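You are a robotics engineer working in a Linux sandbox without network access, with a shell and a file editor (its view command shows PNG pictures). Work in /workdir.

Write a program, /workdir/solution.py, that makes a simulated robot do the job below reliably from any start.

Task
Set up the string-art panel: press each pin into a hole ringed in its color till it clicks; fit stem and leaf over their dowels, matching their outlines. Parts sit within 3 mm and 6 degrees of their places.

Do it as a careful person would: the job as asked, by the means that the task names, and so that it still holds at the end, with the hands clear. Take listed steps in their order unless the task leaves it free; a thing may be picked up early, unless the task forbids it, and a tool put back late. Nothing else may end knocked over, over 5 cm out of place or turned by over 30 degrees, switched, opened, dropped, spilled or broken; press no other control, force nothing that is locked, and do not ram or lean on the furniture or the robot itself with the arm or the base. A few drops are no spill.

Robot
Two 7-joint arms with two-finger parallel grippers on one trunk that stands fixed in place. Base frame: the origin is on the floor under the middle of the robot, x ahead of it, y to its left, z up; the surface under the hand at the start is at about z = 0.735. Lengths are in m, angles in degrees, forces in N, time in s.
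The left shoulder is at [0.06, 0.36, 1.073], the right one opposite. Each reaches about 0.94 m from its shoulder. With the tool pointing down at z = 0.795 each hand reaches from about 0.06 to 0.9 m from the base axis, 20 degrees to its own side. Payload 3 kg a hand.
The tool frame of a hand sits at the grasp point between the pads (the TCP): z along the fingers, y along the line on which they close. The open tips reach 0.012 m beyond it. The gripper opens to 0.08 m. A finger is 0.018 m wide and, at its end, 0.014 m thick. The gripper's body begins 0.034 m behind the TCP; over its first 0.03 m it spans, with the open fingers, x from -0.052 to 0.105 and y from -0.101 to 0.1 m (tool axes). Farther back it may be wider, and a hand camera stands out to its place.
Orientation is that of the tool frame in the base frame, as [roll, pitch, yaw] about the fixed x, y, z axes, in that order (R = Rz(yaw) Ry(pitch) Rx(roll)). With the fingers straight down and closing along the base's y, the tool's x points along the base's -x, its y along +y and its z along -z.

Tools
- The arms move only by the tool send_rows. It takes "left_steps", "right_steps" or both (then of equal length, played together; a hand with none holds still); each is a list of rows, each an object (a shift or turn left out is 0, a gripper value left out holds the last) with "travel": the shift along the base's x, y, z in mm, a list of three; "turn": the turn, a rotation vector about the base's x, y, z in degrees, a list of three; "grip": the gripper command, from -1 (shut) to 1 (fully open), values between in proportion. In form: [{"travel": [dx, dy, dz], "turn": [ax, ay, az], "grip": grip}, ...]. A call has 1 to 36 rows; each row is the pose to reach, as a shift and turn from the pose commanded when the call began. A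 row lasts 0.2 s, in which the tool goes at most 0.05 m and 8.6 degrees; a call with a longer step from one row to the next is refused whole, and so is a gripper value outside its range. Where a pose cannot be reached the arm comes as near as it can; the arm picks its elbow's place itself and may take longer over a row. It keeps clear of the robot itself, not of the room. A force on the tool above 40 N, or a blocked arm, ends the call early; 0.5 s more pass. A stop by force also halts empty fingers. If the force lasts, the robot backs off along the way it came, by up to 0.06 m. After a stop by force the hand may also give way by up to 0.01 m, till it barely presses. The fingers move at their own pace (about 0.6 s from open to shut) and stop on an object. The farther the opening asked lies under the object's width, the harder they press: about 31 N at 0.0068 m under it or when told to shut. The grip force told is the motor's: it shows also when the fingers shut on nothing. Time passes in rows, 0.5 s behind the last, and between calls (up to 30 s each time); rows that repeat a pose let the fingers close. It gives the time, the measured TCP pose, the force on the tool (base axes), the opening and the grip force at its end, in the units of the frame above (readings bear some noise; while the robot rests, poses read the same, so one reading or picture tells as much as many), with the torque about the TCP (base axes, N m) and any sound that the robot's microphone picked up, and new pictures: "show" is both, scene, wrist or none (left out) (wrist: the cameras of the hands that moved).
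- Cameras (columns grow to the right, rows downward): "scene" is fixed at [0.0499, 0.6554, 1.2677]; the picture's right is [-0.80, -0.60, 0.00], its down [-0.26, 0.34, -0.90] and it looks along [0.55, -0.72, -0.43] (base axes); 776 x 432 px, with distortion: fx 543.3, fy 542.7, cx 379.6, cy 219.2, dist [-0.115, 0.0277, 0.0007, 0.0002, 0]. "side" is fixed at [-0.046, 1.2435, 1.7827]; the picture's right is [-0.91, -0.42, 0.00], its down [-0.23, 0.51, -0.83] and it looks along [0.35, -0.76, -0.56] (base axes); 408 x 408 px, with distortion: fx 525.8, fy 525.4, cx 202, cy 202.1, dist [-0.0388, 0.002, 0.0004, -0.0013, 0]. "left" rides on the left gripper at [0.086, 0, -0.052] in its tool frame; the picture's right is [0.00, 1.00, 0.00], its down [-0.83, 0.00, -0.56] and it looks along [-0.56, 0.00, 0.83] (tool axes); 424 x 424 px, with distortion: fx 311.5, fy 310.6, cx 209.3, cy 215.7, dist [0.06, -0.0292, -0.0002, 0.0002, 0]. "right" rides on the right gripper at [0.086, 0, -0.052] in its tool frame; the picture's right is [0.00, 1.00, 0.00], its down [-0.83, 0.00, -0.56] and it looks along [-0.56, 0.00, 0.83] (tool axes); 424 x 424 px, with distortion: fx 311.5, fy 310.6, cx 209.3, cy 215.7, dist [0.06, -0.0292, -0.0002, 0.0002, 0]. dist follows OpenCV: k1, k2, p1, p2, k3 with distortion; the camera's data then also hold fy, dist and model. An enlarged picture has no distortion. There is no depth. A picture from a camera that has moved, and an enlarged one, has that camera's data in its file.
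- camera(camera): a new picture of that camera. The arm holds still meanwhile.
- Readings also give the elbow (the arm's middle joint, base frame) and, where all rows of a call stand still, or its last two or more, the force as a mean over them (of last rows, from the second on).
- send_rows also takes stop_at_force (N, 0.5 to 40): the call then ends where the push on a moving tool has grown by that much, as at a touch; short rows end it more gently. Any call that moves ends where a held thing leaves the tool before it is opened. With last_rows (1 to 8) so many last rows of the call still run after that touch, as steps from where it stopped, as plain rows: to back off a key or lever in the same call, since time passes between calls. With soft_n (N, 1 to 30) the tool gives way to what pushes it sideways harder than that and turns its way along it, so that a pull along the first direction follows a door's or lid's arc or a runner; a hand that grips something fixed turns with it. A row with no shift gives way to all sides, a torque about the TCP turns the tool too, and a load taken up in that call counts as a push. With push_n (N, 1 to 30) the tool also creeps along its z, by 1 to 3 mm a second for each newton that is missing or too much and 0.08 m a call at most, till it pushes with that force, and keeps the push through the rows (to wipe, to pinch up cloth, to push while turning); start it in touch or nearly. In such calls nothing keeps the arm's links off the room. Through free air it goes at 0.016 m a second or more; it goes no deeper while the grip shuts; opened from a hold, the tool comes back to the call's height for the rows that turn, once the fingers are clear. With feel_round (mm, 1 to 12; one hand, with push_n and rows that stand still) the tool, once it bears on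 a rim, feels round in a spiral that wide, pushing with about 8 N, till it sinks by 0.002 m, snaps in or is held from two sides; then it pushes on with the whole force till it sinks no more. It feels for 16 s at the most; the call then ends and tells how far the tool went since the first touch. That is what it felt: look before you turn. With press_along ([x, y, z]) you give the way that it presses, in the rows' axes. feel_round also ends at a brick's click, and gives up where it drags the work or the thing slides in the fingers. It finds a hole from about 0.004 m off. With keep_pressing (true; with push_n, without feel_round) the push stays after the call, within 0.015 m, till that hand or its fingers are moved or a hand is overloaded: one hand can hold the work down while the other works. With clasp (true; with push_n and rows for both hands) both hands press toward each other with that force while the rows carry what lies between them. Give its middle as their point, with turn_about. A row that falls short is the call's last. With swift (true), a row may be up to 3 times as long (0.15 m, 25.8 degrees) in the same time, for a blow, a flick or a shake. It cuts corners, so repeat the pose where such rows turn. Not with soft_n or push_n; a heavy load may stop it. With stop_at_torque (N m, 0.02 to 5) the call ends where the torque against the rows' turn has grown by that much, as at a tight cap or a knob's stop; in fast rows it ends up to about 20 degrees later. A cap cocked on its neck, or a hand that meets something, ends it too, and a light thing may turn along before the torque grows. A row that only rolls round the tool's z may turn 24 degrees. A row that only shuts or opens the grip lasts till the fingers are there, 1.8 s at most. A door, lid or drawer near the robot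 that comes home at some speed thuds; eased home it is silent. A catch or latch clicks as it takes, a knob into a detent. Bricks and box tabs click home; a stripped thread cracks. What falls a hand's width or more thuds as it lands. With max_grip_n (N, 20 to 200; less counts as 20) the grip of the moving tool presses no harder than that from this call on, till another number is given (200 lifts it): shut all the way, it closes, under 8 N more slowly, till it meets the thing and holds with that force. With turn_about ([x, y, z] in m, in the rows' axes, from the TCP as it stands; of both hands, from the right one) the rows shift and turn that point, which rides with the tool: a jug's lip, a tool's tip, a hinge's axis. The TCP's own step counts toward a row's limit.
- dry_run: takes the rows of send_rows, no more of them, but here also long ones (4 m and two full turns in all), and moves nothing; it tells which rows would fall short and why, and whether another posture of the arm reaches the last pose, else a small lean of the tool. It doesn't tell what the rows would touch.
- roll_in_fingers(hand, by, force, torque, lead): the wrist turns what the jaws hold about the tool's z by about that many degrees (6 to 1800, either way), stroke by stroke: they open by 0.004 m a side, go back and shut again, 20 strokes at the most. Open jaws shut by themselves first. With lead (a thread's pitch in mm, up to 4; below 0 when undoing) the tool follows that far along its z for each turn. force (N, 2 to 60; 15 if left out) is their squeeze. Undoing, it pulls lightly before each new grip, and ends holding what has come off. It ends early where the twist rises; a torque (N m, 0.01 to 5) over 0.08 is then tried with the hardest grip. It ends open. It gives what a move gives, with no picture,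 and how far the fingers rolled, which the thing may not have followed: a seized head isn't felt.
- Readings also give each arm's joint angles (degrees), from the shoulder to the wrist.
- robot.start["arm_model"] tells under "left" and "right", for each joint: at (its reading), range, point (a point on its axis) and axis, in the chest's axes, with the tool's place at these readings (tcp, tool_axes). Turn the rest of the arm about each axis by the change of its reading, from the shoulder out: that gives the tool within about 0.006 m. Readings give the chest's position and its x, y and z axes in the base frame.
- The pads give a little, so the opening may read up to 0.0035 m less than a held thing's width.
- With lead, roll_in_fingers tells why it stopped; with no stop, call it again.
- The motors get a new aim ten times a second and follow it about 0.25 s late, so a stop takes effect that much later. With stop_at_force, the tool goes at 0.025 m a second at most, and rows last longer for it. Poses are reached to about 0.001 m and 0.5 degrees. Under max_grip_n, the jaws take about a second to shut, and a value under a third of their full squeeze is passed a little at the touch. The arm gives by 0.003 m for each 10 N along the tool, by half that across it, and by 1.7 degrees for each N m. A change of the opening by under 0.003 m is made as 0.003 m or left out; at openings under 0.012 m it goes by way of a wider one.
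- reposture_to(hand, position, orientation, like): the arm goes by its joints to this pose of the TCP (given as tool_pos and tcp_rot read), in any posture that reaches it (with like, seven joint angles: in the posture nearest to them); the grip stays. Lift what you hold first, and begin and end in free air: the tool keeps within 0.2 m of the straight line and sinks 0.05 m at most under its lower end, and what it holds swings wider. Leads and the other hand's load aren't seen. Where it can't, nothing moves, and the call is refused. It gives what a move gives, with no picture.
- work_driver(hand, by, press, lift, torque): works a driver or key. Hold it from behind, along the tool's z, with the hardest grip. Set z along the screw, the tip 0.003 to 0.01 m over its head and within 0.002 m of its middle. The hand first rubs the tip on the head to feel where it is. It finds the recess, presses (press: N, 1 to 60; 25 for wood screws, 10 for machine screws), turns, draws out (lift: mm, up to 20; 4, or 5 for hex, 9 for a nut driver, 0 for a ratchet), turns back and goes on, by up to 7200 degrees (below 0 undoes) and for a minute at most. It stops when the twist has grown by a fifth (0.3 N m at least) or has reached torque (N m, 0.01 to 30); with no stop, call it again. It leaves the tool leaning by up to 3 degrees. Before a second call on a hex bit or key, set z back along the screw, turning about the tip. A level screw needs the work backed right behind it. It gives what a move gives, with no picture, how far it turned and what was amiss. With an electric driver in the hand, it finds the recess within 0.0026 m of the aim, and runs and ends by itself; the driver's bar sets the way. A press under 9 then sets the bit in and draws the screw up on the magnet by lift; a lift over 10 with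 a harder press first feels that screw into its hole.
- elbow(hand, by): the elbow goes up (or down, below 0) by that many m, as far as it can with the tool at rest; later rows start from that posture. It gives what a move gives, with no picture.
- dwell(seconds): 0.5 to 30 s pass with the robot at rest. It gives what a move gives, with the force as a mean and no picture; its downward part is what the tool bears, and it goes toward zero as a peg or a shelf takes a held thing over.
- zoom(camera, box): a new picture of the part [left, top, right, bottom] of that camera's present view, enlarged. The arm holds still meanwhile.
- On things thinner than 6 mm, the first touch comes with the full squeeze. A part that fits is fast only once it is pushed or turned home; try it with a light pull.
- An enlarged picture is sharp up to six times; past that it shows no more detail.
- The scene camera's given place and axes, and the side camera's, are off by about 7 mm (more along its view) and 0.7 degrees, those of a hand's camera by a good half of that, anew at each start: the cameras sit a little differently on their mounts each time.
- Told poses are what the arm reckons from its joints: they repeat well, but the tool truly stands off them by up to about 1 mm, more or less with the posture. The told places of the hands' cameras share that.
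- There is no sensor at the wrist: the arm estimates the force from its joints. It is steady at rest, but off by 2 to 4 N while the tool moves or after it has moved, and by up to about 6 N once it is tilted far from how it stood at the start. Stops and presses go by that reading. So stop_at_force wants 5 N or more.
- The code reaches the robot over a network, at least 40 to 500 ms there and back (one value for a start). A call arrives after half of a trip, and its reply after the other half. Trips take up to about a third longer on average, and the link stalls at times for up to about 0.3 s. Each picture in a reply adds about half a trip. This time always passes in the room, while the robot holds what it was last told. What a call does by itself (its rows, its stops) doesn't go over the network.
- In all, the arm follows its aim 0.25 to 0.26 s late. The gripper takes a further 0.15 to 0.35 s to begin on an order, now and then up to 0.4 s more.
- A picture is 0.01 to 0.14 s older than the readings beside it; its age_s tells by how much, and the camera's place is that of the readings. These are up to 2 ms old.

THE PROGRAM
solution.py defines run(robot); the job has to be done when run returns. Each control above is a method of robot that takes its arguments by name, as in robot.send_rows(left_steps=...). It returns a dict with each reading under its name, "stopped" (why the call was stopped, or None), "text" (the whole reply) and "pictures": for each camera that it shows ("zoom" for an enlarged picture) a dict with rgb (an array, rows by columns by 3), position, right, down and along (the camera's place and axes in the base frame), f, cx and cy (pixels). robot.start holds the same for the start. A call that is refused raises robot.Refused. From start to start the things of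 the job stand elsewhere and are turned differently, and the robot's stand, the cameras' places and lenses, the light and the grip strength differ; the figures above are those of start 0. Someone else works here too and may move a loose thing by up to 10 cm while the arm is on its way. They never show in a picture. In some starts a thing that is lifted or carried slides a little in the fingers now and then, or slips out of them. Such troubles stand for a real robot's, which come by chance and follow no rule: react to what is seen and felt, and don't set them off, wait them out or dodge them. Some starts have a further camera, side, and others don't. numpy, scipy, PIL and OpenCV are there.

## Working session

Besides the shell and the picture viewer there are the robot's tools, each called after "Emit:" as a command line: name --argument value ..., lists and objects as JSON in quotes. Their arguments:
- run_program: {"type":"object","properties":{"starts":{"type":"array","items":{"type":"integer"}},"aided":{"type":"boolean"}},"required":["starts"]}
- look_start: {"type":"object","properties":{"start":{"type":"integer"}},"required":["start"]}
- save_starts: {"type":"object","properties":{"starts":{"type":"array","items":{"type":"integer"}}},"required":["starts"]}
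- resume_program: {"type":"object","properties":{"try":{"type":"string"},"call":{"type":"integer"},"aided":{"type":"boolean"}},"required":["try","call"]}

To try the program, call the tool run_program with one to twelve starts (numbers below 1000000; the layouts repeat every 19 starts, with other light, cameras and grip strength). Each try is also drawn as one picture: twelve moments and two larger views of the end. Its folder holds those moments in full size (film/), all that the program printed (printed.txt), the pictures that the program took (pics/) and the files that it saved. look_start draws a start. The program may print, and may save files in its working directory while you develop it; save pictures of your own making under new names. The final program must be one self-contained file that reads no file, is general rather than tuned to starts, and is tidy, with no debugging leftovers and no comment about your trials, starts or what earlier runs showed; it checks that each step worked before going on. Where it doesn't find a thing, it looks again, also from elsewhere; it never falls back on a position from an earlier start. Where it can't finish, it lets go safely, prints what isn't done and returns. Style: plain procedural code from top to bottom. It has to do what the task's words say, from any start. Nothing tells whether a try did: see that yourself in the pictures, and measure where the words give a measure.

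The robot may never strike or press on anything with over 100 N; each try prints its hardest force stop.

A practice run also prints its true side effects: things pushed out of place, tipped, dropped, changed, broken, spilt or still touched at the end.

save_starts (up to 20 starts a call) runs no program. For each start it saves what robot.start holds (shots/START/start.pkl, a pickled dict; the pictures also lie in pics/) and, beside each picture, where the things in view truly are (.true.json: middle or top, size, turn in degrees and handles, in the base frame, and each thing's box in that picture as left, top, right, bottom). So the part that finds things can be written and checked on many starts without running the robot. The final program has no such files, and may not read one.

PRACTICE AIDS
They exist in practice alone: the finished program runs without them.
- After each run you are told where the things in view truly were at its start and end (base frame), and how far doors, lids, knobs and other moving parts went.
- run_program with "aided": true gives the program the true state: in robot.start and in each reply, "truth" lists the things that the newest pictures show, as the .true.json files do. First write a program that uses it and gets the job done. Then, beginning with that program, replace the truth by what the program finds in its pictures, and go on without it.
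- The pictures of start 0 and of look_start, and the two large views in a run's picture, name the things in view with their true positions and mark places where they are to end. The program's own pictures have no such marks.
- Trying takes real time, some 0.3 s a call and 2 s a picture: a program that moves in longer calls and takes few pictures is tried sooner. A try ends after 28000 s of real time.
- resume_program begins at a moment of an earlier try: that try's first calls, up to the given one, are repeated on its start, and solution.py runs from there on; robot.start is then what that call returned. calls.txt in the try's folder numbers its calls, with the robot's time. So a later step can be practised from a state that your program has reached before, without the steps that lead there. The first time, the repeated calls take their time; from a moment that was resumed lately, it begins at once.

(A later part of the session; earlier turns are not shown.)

```bash
cd /workdir && sed -n 800,1230p solution.py
```

```text
        return hand == "right" and hand_axes(*angles)[:, 2] @ part["axes"][:, 2] > -0.03
    seat = cutout_seat(placed(DOWELS[part["kind"]], world["panel"]), part["kind"])
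    return workable(hand, seat["at"], angles + [lengthwise(seat) - lengthwise(part), 0, 0]) is not None


def cutout_seat(dowels, kind):
    x, y, _ = dowels[1] - dowels[0]
    return {"kind": kind, "at": np.mean(dowels, 0) + UP * CUTOUT_THICK, "axes": turn("z", np.degrees(np.arctan2(y, x)))}


def best_grip(part):
    grips = [grip for grip in (plan_grip(hand, part) for hand in SIDE) if grip]
    return max(grips, key=lambda grip: grip["merit"] + 0.5 * (grip["hand"] == "right"), default=None)


def lies_well(kind, spot, way):
    """Whether the right hand could take a part that points about this way straight from a spot to its place."""
    def finishes(way, skew):
        part = {"kind": kind, "axes": turn("z", way) @ turn("y", 90 * (kind in PIN_COLOURS))}
        angles = workable("right", spot + UP * 0.008, [way + skew, 0, 0])
        return angles is not None and can_finish("right", part, angles)
    return all(finishes(way + error, 0) or finishes(way + error, 180) for error in (-20, 0, 20))


def free_spots(hand):
    """Open places, well back from the table's front edge, that this hand and the right one reach; the best first."""
    x, y = world["panel"][:2]
    spots = make_grid([world["nearest"], y - 0.24], [x + 0.1, y + 0.3], world["table"], 5 * MM).reshape(-1, 3)
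    room = ndimage.distance_transform_edt(world["bare"])[cells_of(spots)] * MM
    stretch = np.max([np.linalg.norm(spots + UP * WRIST_BACK - SHOULDER * [1, SIDE[user], 1], axis=1)
                      for user in (hand, "right")], 0)
    merit = (np.minimum(room, 0.048) + 0.15 * np.minimum(spots[:, 0] - world["nearest"], 0.1)
             - np.maximum(stretch - 0.04 - WRIST_REACH[1], 0) - 0.02 * distance_to(spots, tool_pose(hand)[0]))
    for _ in range(8):
        spot = spots[merit.argmax()]
        merit[distance_to(spots, spot) < 0.03] = -1
        yield spot


# ---------------------------------------------------------------- moving and looking

class Setback(Exception):
    """A step did not work out."""


def note_reply(hand, reply):
    world["reply"] = reply
    world["yaw"][hand] = tool_angles(hand)[0]
    world["sounds"].append(str(reply.get("heard")))
    return reply


def send(robot, hand, rows, **options):
    return note_reply(hand, robot.send_rows(**{hand + "_steps": rows}, **options))


def tool_pose(hand):
    reply = world["reply"]
    return reply[hand + "_tool_pos"] + UP * world["height_error"][hand], turn("xyz", reply[hand + "_tcp_rot"])


def height_over(hand, position):
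    return tool_pose(hand)[0][2] - position[2]


def opening(hand):
    return world["reply"][hand + "_width"]


def holds(hand):
    return opening(hand) > 2 * MM and world["reply"][hand + "_gripper_force"] > 8


def force(hand):
    return np.array(world["reply"][hand + "_wrist_force"])


def hand_angles(axes, near_yaw):
    """Yaw, pitch and roll of tool axes, with the yaw counted from the nearest full turn."""
    yaw, roll, pitch = Rotation.from_matrix(axes @ np.diag([-1.0, 1.0, -1.0])).as_euler("ZXY", degrees=True)
    return np.array([near_yaw + (yaw - near_yaw + 180) % 360 - 180, pitch, -roll])


def tool_angles(hand):
    return hand_angles(tool_pose(hand)[1], world["yaw"][hand])


def row(start, position, axes):
    spin = Rotation.from_matrix(axes @ start[1].T).as_rotvec(degrees=True)
    return {"travel": ((position - start[0]) / MM).tolist(), "turn": spin.tolist()}


def leave_at(point):
    """Note that the carried part now lies somewhere near a point."""
    part, world["carried"] = world["carried"], None
    world["parts"].append(dict(part, at=np.append(point[:2], world["table"] + 7 * MM), floor=world["table"],
                               axes=turn("y", 90 * (part["kind"] in PIN_COLOURS)), belief=URGENT))


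def mind_load(stopped):
    """Keep track of the carried part, and break off if it has slipped out."""
    part = world["carried"]
    if part is None:
        return
    holders = [hand for hand in SIDE if holds(hand)]
    if holders:
        part["hand"] = holders[-1]
    if holders or stopped:
        part["at"] = tool_pose(part["hand"])[0]
    if not holders:
        leave_at(part["at"])
        raise Setback(f"the {part['kind']} part has slipped out of the fingers")


def move(robot, hand, position, angles=None, stride=30 * MM, pivot=(0, 0, 0), **options):
    """Move the tool so that the pivot (tool axes) goes in a straight line. Tells why it stopped early, if so."""
    start, axes = world["aim"][hand]
    first = hand_angles(axes, world["yaw"][hand])
    angles = first if angles is None else np.asarray(angles, float)
    start, goal = start + axes @ pivot, position + hand_axes(*angles) @ pivot
    count = int(max(np.linalg.norm(goal - start) / stride, np.abs(angles - first).sum() / 8)) + 1
    for shares in np.array_split(np.arange(1, count + 1) / count, (count + 20) // 21):
        rows = []
        for share in shares:
            axes = hand_axes(*(first + (angles - first) * share))
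            point = start + (goal - start) * share - axes @ pivot
            pose = (point - overreach(hand, point, axes) * (share < 1 and stride > 20 * MM), axes)
            rows.append(row(world["aim"][hand], *pose))
        stopped = send(robot, hand, rows + rows[-1:], **options)["stopped"]
        world["aim"][hand] = tool_pose(hand) if stopped else pose
        mind_load(stopped)
        if stopped:
            return stopped
    return None


def go(robot, hand, position, angles=None, **options):
    """Move through free air and make sure that the tool got there."""
    for _ in range(3):
        stopped = move(robot, hand, position, angles, **options)
        miss = row(tool_pose(hand), np.asarray(position), world["aim"][hand][1])
        if not stopped and np.linalg.norm(miss["travel"]) < 2.5 and np.linalg.norm(miss["turn"]) < 1.5:
            return
        if stopped or np.linalg.norm(force(hand)) > 12:
            break
        world["aim"][hand] = tool_pose(hand)
    raise Setback(f"the {hand} hand fell short ({stopped})")


def rise(robot, hand, height, **options):
    """Go straight up till the tool is at least this high above the table."""
    position = tool_pose(hand)[0]
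    if position[2] < world["table"] + height - 3 * MM:
        go(robot, hand, np.append(position[:2], world["table"] + height), **options)


def least_height():
    """How high the tool travels at least. What lies flat in the fingers is carried low, so that it can't fall far."""
    return CARRY_HEIGHT if world["carried"] and world["carried"]["pitch"] != TOPPLING else TRAVEL_HEIGHT


def passes(position, angles):
    over_posts = post_distance(position) > 0.05 or position[2] > world["table"] + POST_HEIGHT + 0.021
    return over_posts and headroom(position, angles) > 0.015


def travel(robot, hand, position, angles):
    """Go to a pose by a way that is high enough to clear everything on the table."""
    if tool_angles(hand)[1] < -45:
        go(robot, hand, tool_pose(hand)[0], [world["yaw"][hand], 0, 0])
    start, first = tool_pose(hand)[0], tool_angles(hand)
    position, angles = np.asarray(position, float), np.asarray(angles, float)
    for height in np.arange(least_height(), 0.38, 0.01):
        begin_at, end_at = (np.maximum(point, [-9, -9, world["table"] + height]) for point in (start, position))
        if all(passes(begin_at + (end_at - begin_at) * share, first + (angles - first) * share)
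               for share in np.linspace(0, 1, 30)):
            break
    rise(robot, hand, height)
    go(robot, hand, end_at, angles, stride=(22 if world["carried"] else 32) * MM)
    if end_at[2] > position[2]:
        go(robot, hand, position, angles, stride=12 * MM)
        world["aim"][hand] = tool_pose(hand)


def tuck_elbow(robot, hand):
    """Elbows drift outward as the arms work: bring one back up and in, away from the wall."""
    joints = np.array(world["reply"][hand + "_joint angles"])
    drift = joints[2] - TUCKED
    if abs(drift) > 10 and abs(joints[1]) < 35:
        position, orientation = (world["reply"][hand + name] for name in ("_tool_pos", "_tcp_rot"))
        like = (joints + drift * np.array([1, 0, -1, 0, 0, 0, 0])).tolist()
        with contextlib.suppress(robot.Refused):
            note_reply(hand, robot.reposture_to(hand=hand, position=position, orientation=orientation, like=like))
            world["aim"][hand] = tool_pose(hand)


def park(robot, hand):
    position, angles = REST[hand]
    if np.linalg.norm(tool_pose(hand)[0] - position) > 5 * MM:
        travel(robot, hand, position, angles)
        tuck_elbow(robot, hand)


def make_way(robot, hand):
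    park(robot, "left" if hand == "right" else "right")


def set_opening(robot, hand, width):
    send(robot, hand, [{"grip": float(np.clip(2 * width / WIDE_OPEN - 1, -1, 1))}] * 2)


def look(robot, hand, at=None, radius=None):
    """A picture of a hand's camera: all of it, or enlarged round a point."""
    size = world["lens"][hand]["size"]
    box = [0, 0, size, size]
    if at is not None:
        position, axes = tool_pose(hand)
        view = in_tool(dict(world["lens"][hand], hand=hand))
        local = axes.T @ (at - position)
        half = int(np.clip(radius * view["f"] / ((local - view["eye"]) @ view["axes"][:, 2]), size / 12, size / 2))
        u, v = np.clip(project(view, local), half, size - half).astype(int).tolist()
        box = [u - half, v - half, u + half, v + half]
    return make_view(hand, robot.zoom(camera=hand, box=box)["pictures"]["zoom"], opening(hand))


def hover(robot, hand, point, height, near_yaw):
    """Bring a hand's camera over a point, as nearly plumb as reach and room allow."""
    inward = unit((SHOULDER * [1, SIDE[hand], 1] - point) * [1, 1, 0])
    options = itertools.product((0, 0.03, 0.06, 0.12), (0, 0.04, 0.08), range(-180, 180, 20))
    for back, extra, swing in sorted(options, key=lambda o: 3000 * o[0] + 800 * o[1] + abs(o[2])):
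        position = point + inward * back + UP * (height + extra) - hand_axes(near_yaw + swing, 24) @ EYE
        angles = workable(hand, position - UP * 0.02, [near_yaw + swing, 24, 0])
        if angles is not None:
            make_way(robot, hand)
            travel(robot, hand, position, angles)
            tuck_elbow(robot, hand)
            return
    raise Setback(f"the {hand} hand can't get a view of {np.round(point, 2)}")


def begin(robot):
    world.clear()
    size = np.round((CHART_HIGH - CHART_LOW) / MM).astype(int) + 1
    world.update(reply=robot.start, sounds=[], yaw={}, aim={}, lens={}, mount={}, mount_error={}, height_error={},
                 table=TABLE_HEIGHT, bare=np.zeros(size, bool), leaflet_feet=np.full(size[1], CHART_HIGH[0]),
                 wall=CHART_LOW[1], panel=None, parts=[], carried=None, ring_colours={}, filled=set(),
                 unpressed={}, fitted=set(), table_levels={})
    for hand in SIDE:
        world["yaw"][hand] = world["height_error"][hand] = 0.0
        world["mount_error"][hand], world["table_levels"][hand] = np.zeros(6), []
        position, axes = world["aim"][hand] = tool_pose(hand)
        view = make_view(hand, robot.start["pictures"][hand], opening(hand))
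        world["mount"][hand] = (axes.T @ (view["eye"] - position), axes.T @ view["axes"])
        world["lens"][hand] = {"f": view["f"], "centre": view["centre"], "size": len(view["rgb"])}


# ---------------------------------------------------------------- finding things

def survey(robot, height=0.0):
    """Pictures of the whole table from both hands."""
    views = []
    for hand in ("right", "left"):
        make_way(robot, hand)
        set_opening(robot, hand, WIDE_OPEN)
        for position, angles in LOOKOUTS[hand]:
            travel(robot, hand, position + UP * height, angles)
            views.append(look(robot, hand))
    return views


def calibrate(robot, hand):
    """Measure how a hand's camera sits on its mount by looking at the panel's rings from several sides."""
    make_way(robot, hand)
    views = []
    for yaw, pitch, distance in ((0, 20, 0.26), (-50, 0, 0.24), (0, 0, 0.19), (70, 10, 0.24), (35, 10, 0.28)) * 2:
        angles = [-SIDE[hand] * yaw, pitch, 0]
        position = world["panel"][:3] - hand_axes(*angles) @ (EYE + GAZE * distance)
        travel(robot, hand, position - overreach(hand, position, hand_axes(*angles)), angles)
        views.append(look(robot, hand))
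        solution = solve_mount(views[-4:], world["panel"]) if len(views) >= 4 else None
        if solution:
            world["mount_error"][hand], world["panel"] = solution
            error = world["table"] + PANEL_THICK - world["panel"][2]
            world["height_error"][hand] += error
            world["panel"][2] += error
            world["aim"][hand][0][2] += error
            return
    raise Setback(f"the {hand} camera can't make out the panel's rings")


def track_panel(*views):
    """Update the panel's pose and its rings' colours. Tells whether the views show it."""
    pose = world["panel"]
    if pose is not None:
        pose = search_panel(views, pose[:2] - 0.135, pose[:2] + 0.135, 2 * MM, pose[3] + np.radians(range(-3, 4)), 0.75)
    if pose is None:
        pose = search_panel(views, CHART_LOW, CHART_HIGH, 4 * MM, np.radians(range(0, 360, 4)), 0.5)
    if pose is not None:
        pose = search_panel(views, pose[:2] - 0.125, pose[:2] + 0.125, MM, pose[3] + np.radians(range(-3, 4)), 0.5)
    if pose is None:
        return False
    world["panel"] = pose
    for view in views:
        for hole, ring in find_rings(view, pose, 5 * MM).items():
            world["ring_colours"].setdefault(hole, ring["colour"])
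    return True


def empty_holes(kind):
    return [hole for hole, colour in world["ring_colours"].items()
            if colour == kind and hole not in world["filled"] and hole not in world["unpressed"]]


def hole_holding(part):
    """The hole of its own colour into which a pin has dropped, or None."""
    if part["axes"][2, 2] > -0.95 or part["at"][2] > world["panel"][2] + PIN_TIP - 3 * MM:
        return None
    return first_of(hole for hole in empty_holes(part["kind"])
                    if distance_to(part["at"], placed(HOLES[hole], world["panel"])) < 5 * MM)


def wanted():
    """The kinds of the parts that are still loose, once for each part."""
    pins = [kind for kind in PIN_COLOURS for _ in empty_holes(kind)]
    return pins + [kind for kind in OUTLINES if kind not in world["fitted"]]


def take_stock(views):
    """Chart the table and list the loose parts that the views show."""
    views = [with_layers(view) for view in views]
    chart_table(views)
    world["parts"] = []
    found = []
    for view in views:
        centre = view["eye"] + view["axes"][:, 2] * (view["eye"][2] - world["table"])
        found += find_parts(view, set(wanted()), centre - 0.24, centre + 0.24)
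    world["nearest"] = min([world["nearest"]] + [part["at"][0] for part in found if part["belief"] > 0.75])
    list_parts([part for part in found if part["belief"] > 0.65])
    listed = [part["kind"] for part in world["parts"]]
    missing = {kind for kind in wanted() if listed.count(kind) < wanted().count(kind)}
    found += find_strays(views, missing, np.array([world["nearest"] - 0.04, world["wall"]]), CHART_HIGH)
    list_parts([part for part in found if part["belief"] > 0.45 and part["kind"] in missing])


def list_parts(found):
    """Add to the list those candidates that are new and lie on the table."""
    for part in sorted(found, key=lambda part: -part["belief"]):
        known = distance_to(part["at"], [other["at"] for other in world["parts"]]) < 12 * MM
        if not known and world["nearest"] - 0.04 < part["at"][0] < world["leaflet_feet"][cells_of(part["at"])[1]]:
            world["parts"].append(dict(part, tries=0, failed=[]))


def get_ready(robot, height):
    """Find the panel, calibrate both hand cameras on it and list the parts."""
    for hand in SIDE:
        rise(robot, hand, 0.305)
    views = survey(robot, height)
    if not track_panel(*views):
        raise Setback("the panel is nowhere to be seen")
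    world["nearest"] = world["panel"][0] - PANEL_HALF
    chart_table([with_layers(view) for view in views])
    for hand in SIDE:
        calibrate(robot, hand)
    take_stock([corrected(view, world["mount_error"][view["hand"]]) for view in views])


def next_part(kinds):
    """Of the likeliest candidates for the wanted parts, the one that is easiest to take; or None."""
    choices = []
    for kind in kinds:
        parts = [part for part in world["parts"] if part["kind"] == kind and part["tries"] < 6]
        for part in sorted(parts, key=lambda part: -part["belief"])[:wanted().count(kind)]:
            grip = best_grip(part)
            ease = max(grip["merit"], -20) if grip else -20
            choices.append((ease + part["belief"] - 3 * part["tries"], part, grip))
    if not choices:
        return None, None
    _, part, grip = max(choices, key=lambda choice: choice[0])
    return part, grip["hand"] if grip else "left" if part["at"][1] > 0 else "right"


def forget(part):
    world["parts"] = [other for other in world["parts"] if other is not part]


def look_for(robot, hand, kind, centre):
    """The likeliest unlisted part of a kind near a point, with the view that shows it."""
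    listed = [part["at"] for part in world["parts"] if part["kind"] == kind]
    for radius in (0.06, 0.15):
        view = with_layers(look(robot, hand, centre, radius))
        chart([view], centre - radius, centre + radius)
        found = []
        for find in (functools.partial(find_parts, view), functools.partial(find_strays, [view])):
            if not any(part["belief"] > 0.75 for part in found):
                found += [part for part in find([kind], centre - radius, centre + radius)
                          if part["belief"] > 0.48 and distance_to(part["at"], listed) > 8 * MM]
        if found:
            return max(found, key=lambda part: part["belief"] - np.linalg.norm(middle(part) - centre)), view
    raise Setback(f"no {kind} part lies near {np.round(centre[:2], 2)}")


def measure_height(robot, hand, part, view):
    """Tell from a second view how high a dropped part lies and how it leans."""
    across = heading(np.radians(lengthwise(part) + 90))
    inward = -np.sign(across @ (part["at"] - SHOULDER * [1, SIDE[hand], 1]))
    hover(robot, hand, middle(part) + across * inward * 0.07, 0.22, world["yaw"][hand])
    views = [view, look(robot, hand, middle(part), 0.05)]
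    ray = part["at"] - view["eye"]
    fits = []
    for height, lean in itertools.product(np.arange(6, 50, 4) * MM, (-0.4, 0, 0.4)):
        guess = dict(part, at=part["at"] + ray * (world["table"] + height - part["at"][2]) / ray[2],
                     axes=Rotation.from_rotvec(across * lean).as_matrix() @ part["axes"])
        fits.append(fit_part(views, guess, [3, 3, 8, 15, 15, 15]))
    part.update(max(fits, key=lambda fit: fit["match"]))
    floor = part["at"][2] - (CUTOUT_THICK if part["kind"] in OUTLINES else 7.3 * MM)
    lowest = world["table"] + PANEL_THICK * over_panel(part["at"])
    part["floor"] = floor if floor > lowest + 3 * MM else lowest
    is_fixed = part["kind"] in PIN_COLOURS and distance_to(part["at"], fixed_posts()) < 7 * MM
    if part["match"] < 0.6 or is_fixed:
        raise Setback(f"what lies near {np.round(part['at'][:2], 2)} is no {part['kind']} part")


def inspect(robot, hand, part):
    """Look at a part from straight above and update it, following it if it lies elsewhere."""
    forget(part)
    for _ in range(3):
        centre = middle(part)
        hover(robot, hand, centre, 0.24, -40 * SIDE[hand])
        seen, view = look_for(robot, hand, part["kind"], centre)
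        part.update(seen)
        if np.linalg.norm((middle(part) - centre)[:2]) < 15 * MM:
```

```bash
cd /workdir && sed -n 1230,1640p solution.py
```

```text
        if np.linalg.norm((middle(part) - centre)[:2]) < 15 * MM:
            break
    if part["stray"]:
        measure_height(robot, hand, part, view)
    world["parts"].append(part)


# ---------------------------------------------------------------- taking and holding

def into_tool(hand, part):
    position, axes = tool_pose(hand)
    return {"kind": part["kind"], "at": axes.T @ (part["at"] - position), "axes": axes.T @ part["axes"]}


def out_of_tool(hand, held):
    position, axes = tool_pose(hand)
    return {"kind": held["kind"], "at": position + axes @ held["at"], "axes": axes @ held["axes"]}


def in_hand(robot, hand, guess):
    """Measure how a part sits in the fingers, in tool axes."""
    radius = 34 * MM if guess["kind"] in OUTLINES else 25 * MM
    view = in_tool(look(robot, hand, middle(out_of_tool(hand, guess)), radius))
    across = np.cross(unit(guess["at"] - view["eye"]), [0, 1, 0])
    fits = []
    for tilts, shifts in (((-9, 0, 9), range(-3, 4)), (range(-45, 46, 9), range(-10, 11, 2))):
        for tilt, shift, reach in itertools.product(tilts, shifts, (0.75 * MM, 2 * MM)):
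            nudged = dict(guess, at=guess["at"] + across * shift * MM, axes=turn("y", tilt) @ guess["axes"])
            fits.append(fit_part([view], nudged, [5, 1, 5, 4, 10, 6], reach))
        held = max(fits, key=lambda fit: fit["match"])
        if held["match"] > 0.7:
            break
    if held["match"] < 0.45:
        raise Setback(f"the {guess['kind']} part sits badly in the {hand} hand")
    return held


def pick(robot, part, grip):
    """Take a part as planned and lift it. Gives where it should sit in the tool."""
    hand, position, angles = grip["hand"], grip["position"], grip["angles"]
    make_way(robot, hand)
    set_opening(robot, hand, grip["opening"])
    part["failed"].append(grip)
    travel(robot, hand, position + UP * 0.03, angles)
    seen = fit_part([look(robot, hand, middle(part), 0.035)], part, [2, 2, 0.5, 6, 6, 4])
    if seen["match"] > 0.6:
        position = position + (seen["at"] - part["at"]) * [1, 1, 0]
        part.update(seen)
    elif seen["match"] < 0.2 and part["tries"] % 2:
        part.update(belief=URGENT, failed=part["failed"][:-1])
        raise Setback(f"the {part['kind']} part doesn't show under the hand")
    move(robot, hand, position, angles, stop_at_force=7)
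    if height_over(hand, position) > 2.5 * MM:
        raise Setback(f"the fingers met something beside the {part['kind']} part")
    set_opening(robot, hand, 0)
    if not holds(hand) or opening(hand) > grip["opening"] - MM:
        set_opening(robot, hand, grip["opening"])
        raise Setback(f"the fingers missed the {part['kind']} part")
    held = into_tool(hand, part)
    held["at"][1] = 0
    forget(part)
    if part["floor"] == world["table"]:
        world["bare"] = cleared(world["bare"], part)
    pitch, skew = (TOPPLING, 0) if is_upright(part) else (angles[1], lengthwise(part) - angles[0])
    world["carried"] = dict(part, hand=hand, pitch=pitch, skew=skew, failed=[])
    rise(robot, hand, least_height(), stride=12 * MM)
    return held


def ways_down(hand):
    """Spots and hand angles for laying down the carried part. A pin held by one end is leant over to topple."""
    pitch = world["carried"]["pitch"]
    for spot, swing in itertools.product(free_spots(hand), sorted(range(-180, 180, 15), key=abs)):
        angles = [world["yaw"][hand] + swing, pitch, 0]
        angles = workable(hand, reaching_down(spot, angles) + UP * 0.012, angles)
        if angles is not None:
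            yield spot, angles


def put_down(robot, hand):
    """Lay the carried part on an open place of the table, if possible so that it is easy to take."""
    make_way(robot, hand)
    part = world["carried"]
    easy = (way for way in ways_down(hand) if lies_well(part["kind"], way[0], way[1][0] + part["skew"]))
    spot, angles = first_of(easy) or first_of(ways_down(hand)) or (next(free_spots(hand)), [0, 0, 0])
    position = reaching_down(spot, angles) + UP * 7 * MM * (part["pitch"] == TOPPLING)
    travel(robot, hand, position + UP * 0.032, angles)
    move(robot, hand, position, angles, stop_at_force=6)
    leave_at(spot)
    set_opening(robot, hand, max(opening(hand) + 10 * MM, 24 * MM))
    rise(robot, hand, TRAVEL_HEIGHT)


def swing_of(pin):
    """Angle between a held pin and the fingers, positive toward the camera."""
    return np.degrees(np.arctan2(pin["axes"][0, 2], pin["axes"][2, 2]))


def on_shank(held):
    """Where the left tool has to be to grip the shank of the pin in the right hand."""
    pin, vise = out_of_tool("right", held), hand_axes(*VISE)
    across, _, along = np.abs(vise.T @ pin["axes"][:, 2])
    depth = max(PIN_COLLAR + 1.5 * MM, 14 * MM - held["at"] @ held["axes"][:, 2])
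    return pin["at"] + pin["axes"][:, 2] * (depth + 9 * MM * (across + along)) - vise[:, 2] * 3 * MM


def regrasp(robot, held):
    """The left hand holds the pin by its shank while the right hand swings round behind the head."""
    x, y, _ = placed(HOLES, world["panel"]).mean(0)
    meeting = np.array([np.clip(x, 0.48, 0.65), np.clip(y - 0.01, -0.13, -0.03), world["table"] + HANDOVER_HEIGHT])
    travel(robot, "right", np.append(meeting[:2], world["table"] + POST_HEIGHT + 0.024), [90, -5, 0])
    go(robot, "right", meeting)
    tuck_elbow(robot, "right")
    angles = [90, -5 - max(swing_of(held), 0), 0]
    if swing_of(held) > 0:
        go(robot, "right", meeting, angles)
    if abs(opening("left") - 24 * MM) > 2 * MM:
        set_opening(robot, "left", 24 * MM)
    if tool_angles("left")[1] > -85:
        go(robot, "left", REST["left"][0], VISE)
    go(robot, "left", on_shank(held) + [0, 0.035, 0], VISE, stride=45 * MM)
    held = in_hand(robot, "right", held)
    go(robot, "left", on_shank(held), VISE, stride=12 * MM)
    set_opening(robot, "left", 0)
    if not holds("left"):
        raise Setback("the left hand missed the pin's shank")
    pin = out_of_tool("right", held)
    world["carried"].update(pitch=TOPPLING, skew=0)
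    set_opening(robot, "right", 24 * MM)
    angles = [90, angles[1] + swing_of(held), 0]
    go(robot, "right", pin["at"] - hand_axes(*angles) @ PIN_SEAT, angles, pivot=PIN_SEAT)
    set_opening(robot, "right", 0)
    if abs(opening("right") - 13 * MM) > 2.5 * MM:
        raise Setback("the right hand missed the pin's head")
    set_opening(robot, "left", 24 * MM)
    mind_load(None)
    go(robot, "left", REST["left"][0], VISE, stride=45 * MM)
    return into_tool("right", pin)


# ---------------------------------------------------------------- placing

def over_the_panel(robot, hand):
    """Look where the panel lies now."""
    for height, yaw in ((0.29, 60), (0.38, 20), (0.42, -40)):
        hover(robot, hand, world["panel"][:3], height, -yaw * SIDE[hand])
        if track_panel(look(robot, hand)):
            return
    raise Setback("the panel is not to be seen")


def tool_for(held, seat, near_yaw):
    """Tool position and angles that bring a held part to its seat. A pin may be turned any way about its axis."""
    axes = seat["axes"] @ held["axes"].T
    if held["kind"] in PIN_COLOURS:
        lean = np.cross(held["axes"][:, 2], UP)
        axes = hand_axes(near_yaw) @ Rotation.from_rotvec(unit(lean) * np.arcsin(np.linalg.norm(lean))).as_matrix()
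    angles = hand_angles(axes, near_yaw)
    if abs(angles[1]) > 25 or abs(angles[2]) > 7:
        raise Setback(f"the {held['kind']} part has turned in the fingers")
    return seat["at"] - axes @ held["at"], angles


def lower_in(robot, hand, home, angles, depth):
    """Lower a part into a seat that begins depth above home, feeling for the way if need be. Tells if it went in."""
    move(robot, hand, home + UP * (depth + 3 * MM), angles, stride=4 * MM, stop_at_force=9)
    if height_over(hand, home) > depth + 5 * MM:
        return False
    move(robot, hand, home, angles, stride=2 * MM, stop_at_force=7)
    if height_over(hand, home) > depth - 2.5 * MM:
        reply = send(robot, hand, [{"travel": [0, 0, 0]}] * 4, push_n=9, feel_round=2.5, press_along=[0, 0, -1])
        world["aim"][hand] = tool_pose(hand)
        mind_load(reply["stopped"])
    return height_over(hand, home) < depth - 2.5 * MM


def clicked():
    return any("snap" in sound or "click" in sound for sound in world["sounds"])


def wiggle(robot, hand):
    """A small circle with a twist either way, which lets a sticking pin creep in."""
    rows = [{"travel": (2 * heading(angle)).tolist(), "turn": [0, 0, 10 * np.sin(angle)]}
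            for angle in np.radians(range(0, 361, 40))]
    if send(robot, hand, rows + [{"travel": [0, 0, 0]}] * 2)["stopped"]:
        world["aim"][hand] = tool_pose(hand)


def press(robot, hand, lowest, limit, wiggles=0):
    """Push straight down, yielding to any sideways force, then ease off. Gives the height left over lowest."""
    for _ in range(30):
        wiggling = wiggles > 0 and not clicked()
        if wiggling and force(hand)[2] > 13:
            wiggle(robot, hand)
            wiggles -= 1
        push = force(hand)
        firm = push[2] > (13 if clicked() else limit)
        if height_over(hand, lowest) < 0 or firm and not wiggling:
            break
        down = 0 if firm else 1.8 if np.linalg.norm(push[:2]) < 3.5 else 0.5
        if move(robot, hand, world["aim"][hand][0] + np.append(np.clip(0.35 * push[:2], -1.5, 1.5), -down) * MM):
            break
    position = tool_pose(hand)[0]
    move(robot, hand, position, stride=4 * MM)
    return position[2] - lowest[2]


def let_go(robot, hand):
    world["carried"] = None
    set_opening(robot, hand, opening(hand) + 8 * MM)
    rise(robot, hand, TRAVEL_HEIGHT, stride=15 * MM)


def hole_angles(hand, hole):
    """Angles at which a hand can work over a hole, or None."""
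    above = placed(HOLES[hole], world["panel"]) + UP * 0.02
    return first_of(workable(hand, above, [-yaw * SIDE[hand], 0, 0]) for yaw in (50, 0, -50, 100))


def sight_ring(robot, hand, hole):
    """Where a hole is exactly, from close above it; or None."""
    guess = placed(HOLES[hole], world["panel"])
    ring = find_ring(look(robot, hand, guess, 0.02), guess, 5 * MM)
    if ring is None or ring["colour"] != world["ring_colours"][hole]:
        return None
    world["panel"][:3] += ring["at"] - guess
    return ring["at"]


def press_pin(robot, hole):
    """Press with shut fingers on the pin in a hole till it clicks. A hole that turns out empty is free again."""
    world["unpressed"][hole] += 1
    hand = "left" if hole_angles("right", hole) is None else "right"
    if world["unpressed"][hole] > 1:
        over_the_panel(robot, hand)
    home = placed(HOLES[hole], world["panel"]) + UP * (PIN_COLLAR - PIN_TOP + FINGER_TIP)
    angles = hole_angles(hand, hole)
    if angles is None:
        raise Setback("neither hand reaches the pin that is to be pressed")
    make_way(robot, hand)
    set_opening(robot, hand, 0)
    travel(robot, hand, home + UP * 0.016, angles)
    world["sounds"].clear()
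    move(robot, hand, home - UP * 4 * MM, stop_at_force=6)
    proud = press(robot, hand, home - UP * 3 * MM, 14 + 4 * world["unpressed"][hole], wiggles=8) - 3 * MM
    if clicked() or abs(proud) < 1.5 * MM:
        world["filled"].add(hole)
    if clicked() or proud < 1.5 * MM:
        del world["unpressed"][hole]
    rise(robot, hand, TRAVEL_HEIGHT)


def insert_pin(robot, hand, held):
    """Press the pin in a hand into an empty hole that is ringed in its colour."""
    kind, depth = held["kind"], PIN_TIP - PIN_COLLAR
    for attempt in range(5):
        if attempt:
            over_the_panel(robot, hand)
        holes = [hole for hole in empty_holes(kind) if hole_angles(hand, hole) is not None]
        if not holes:
            raise Setback(f"the {hand} hand reaches no empty {kind} hole")
        hole = holes[attempt // 2 % len(holes)]
        yaw = hole_angles(hand, hole)[0]
        home, angles = tool_for(held, standing_pin(kind, placed(HOLES[hole], world["panel"])), yaw)
        travel(robot, hand, home + UP * (depth + 0.026), angles)
        ring = sight_ring(robot, hand, hole)
        if ring is None:
            continue
        held = in_hand(robot, hand, held)
        home, angles = tool_for(held, standing_pin(kind, ring), yaw)
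        world["sounds"].clear()
        world["unpressed"][hole] = 0
        if lower_in(robot, hand, home + UP * 3 * MM, angles, depth - 3 * MM):
            press(robot, hand, ring + UP * (FINGER_TIP + 4 * MM), 13)
            world["panel"][:2] += (tool_pose(hand)[0] - home)[:2] / 2
            if clicked():
                world["filled"].add(hole)
                del world["unpressed"][hole]
            let_go(robot, hand)
            return
        del world["unpressed"][hole]
    raise Setback(f"the {kind} pin won't go in")


def fit_cutout(robot, hand, held):
    """Fit the cutout in a hand over its two dowels."""
    kind = held["kind"]
    for attempt in range(5):
        if attempt:
            over_the_panel(robot, hand)
        guesses = placed(DOWELS[kind], world["panel"])
        home, angles = tool_for(held, cutout_seat(guesses, kind), -70 * SIDE[hand])
        travel(robot, hand, home - hand_axes(*angles) @ [0.016, 0, 0.06], angles)
        view = look(robot, hand, guesses.mean(0), 0.03)
        dowels = [dowel for dowel in (find_dowel(view, guess) for guess in guesses) if dowel is not None]
        if len(dowels) < 2 or abs(math.dist(*dowels) - math.dist(*guesses)) > MM:
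            continue
        held = in_hand(robot, hand, held)
        seat = cutout_seat(dowels, kind)
        home, angles = tool_for(held, seat, angles[0])
        go(robot, hand, home + UP * 0.045, angles)
        go(robot, hand, home + UP * 0.03)
        world["aim"][hand] = tool_pose(hand)
        world["sounds"].clear()
        if lower_in(robot, hand, home, angles, DOWEL_HEIGHT) and press(robot, hand, home - UP * MM, 16) < 3.5 * MM:
            let_go(robot, hand)
            seen = fit_part([look(robot, hand, seat["at"], 0.035)], seat, [1, 1, 3, 3, 3, 3])
            if seen["match"] < 0.4:
                raise Setback(f"the {kind} has not stayed on its dowels")
            world["fitted"].add(kind)
            return
    raise Setback(f"the {kind} won't go over its dowels")


# ---------------------------------------------------------------- the job

def handle(robot, part, hand):
    """Take one part and bring it to its place, or to where it can be taken better."""
    part["tries"] += 1
    inspect(robot, hand, part)
    hole = hole_holding(part)
    if hole is not None:
        forget(part)
        world["unpressed"][hole] = 0
        return
    grip = best_grip(part)
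    if grip is None:
        raise Setback(f"neither hand can get at the {part['kind']} part")
    hand = grip["hand"]
    held = pick(robot, part, grip)
    if not grip["direct"]:
        put_down(robot, hand)
    elif part["kind"] in OUTLINES:
        fit_cutout(robot, hand, held)
    elif is_upright(part):
        insert_pin(robot, hand, held)
    else:
        insert_pin(robot, hand, regrasp(robot, held))


def search_again(robot, height):
    views = survey(robot, height)
    track_panel(*views)
    take_stock(views)


def recover(robot):
    """Get both hands empty and clear of things."""
    if tool_angles("left")[1] < -45 and tool_pose("left")[0][1] < REST["left"][0][1] - 0.01:
        set_opening(robot, "left" if holds("right") else "right", 24 * MM)
        go(robot, "left", REST["left"][0], VISE)
    for hand in SIDE:
        if holds(hand) and not world["carried"]:
            let_go(robot, hand)
        rise(robot, hand, TRAVEL_HEIGHT)
    for hand in SIDE:
        if holds(hand) and world["carried"]:
            put_down(robot, hand)


def attempt_step(robot, step, *arguments):
    """Carry out a step and, if it fails, clear up after it. Tells whether it worked."""
    for action, values in [(step, arguments)] + [(recover, ())] * 3:
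        try:
            action(robot, *values)
            return action is step
        except (Setback, robot.Refused) as trouble:
            print("Setback:", trouble)
    return False


def place_all(robot, kinds):
    """Bring all parts of some kinds to their places, as far as that can be done."""
    attempt_step(robot, over_the_panel, "right")
    searched_at = []
    for _ in range(12 + 5 * len(wanted())):
        holes = [hole for hole, presses in world["unpressed"].items() if presses < 4]
        if holes:
            attempt_step(robot, press_pin, holes[0])
            continue
        searches = searched_at.count(len(wanted()))
        part, hand = next_part(kinds)
        if part is not None:
            attempt_step(robot, handle, part, hand)
        elif set(kinds) & set(wanted()) and searches < 3:
            searched_at.append(len(wanted()))
            attempt_step(robot, search_again, 0.02 * searches)
        else:
            return


def run(robot):
    begin(robot)
    if any(attempt_step(robot, get_ready, height) for height in (0, 0.03, 0.06)):
        for kinds in (PIN_COLOURS, ["stem"], ["leaf"]):
            place_all(robot, kinds)
    attempt_step(robot, recover)
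    for hand in SIDE:
        attempt_step(robot, park, hand)
    undone = [f"the {kind} is not fitted" for kind in OUTLINES if kind not in world["fitted"]]
    if len(world["filled"]) < len(HOLES):
        undone.insert(0, f"{len(HOLES) - len(world['filled'])} of the pins are not pressed home")
    print("Not done: " + "; ".join(undone) if undone else "The panel is set up.")
```

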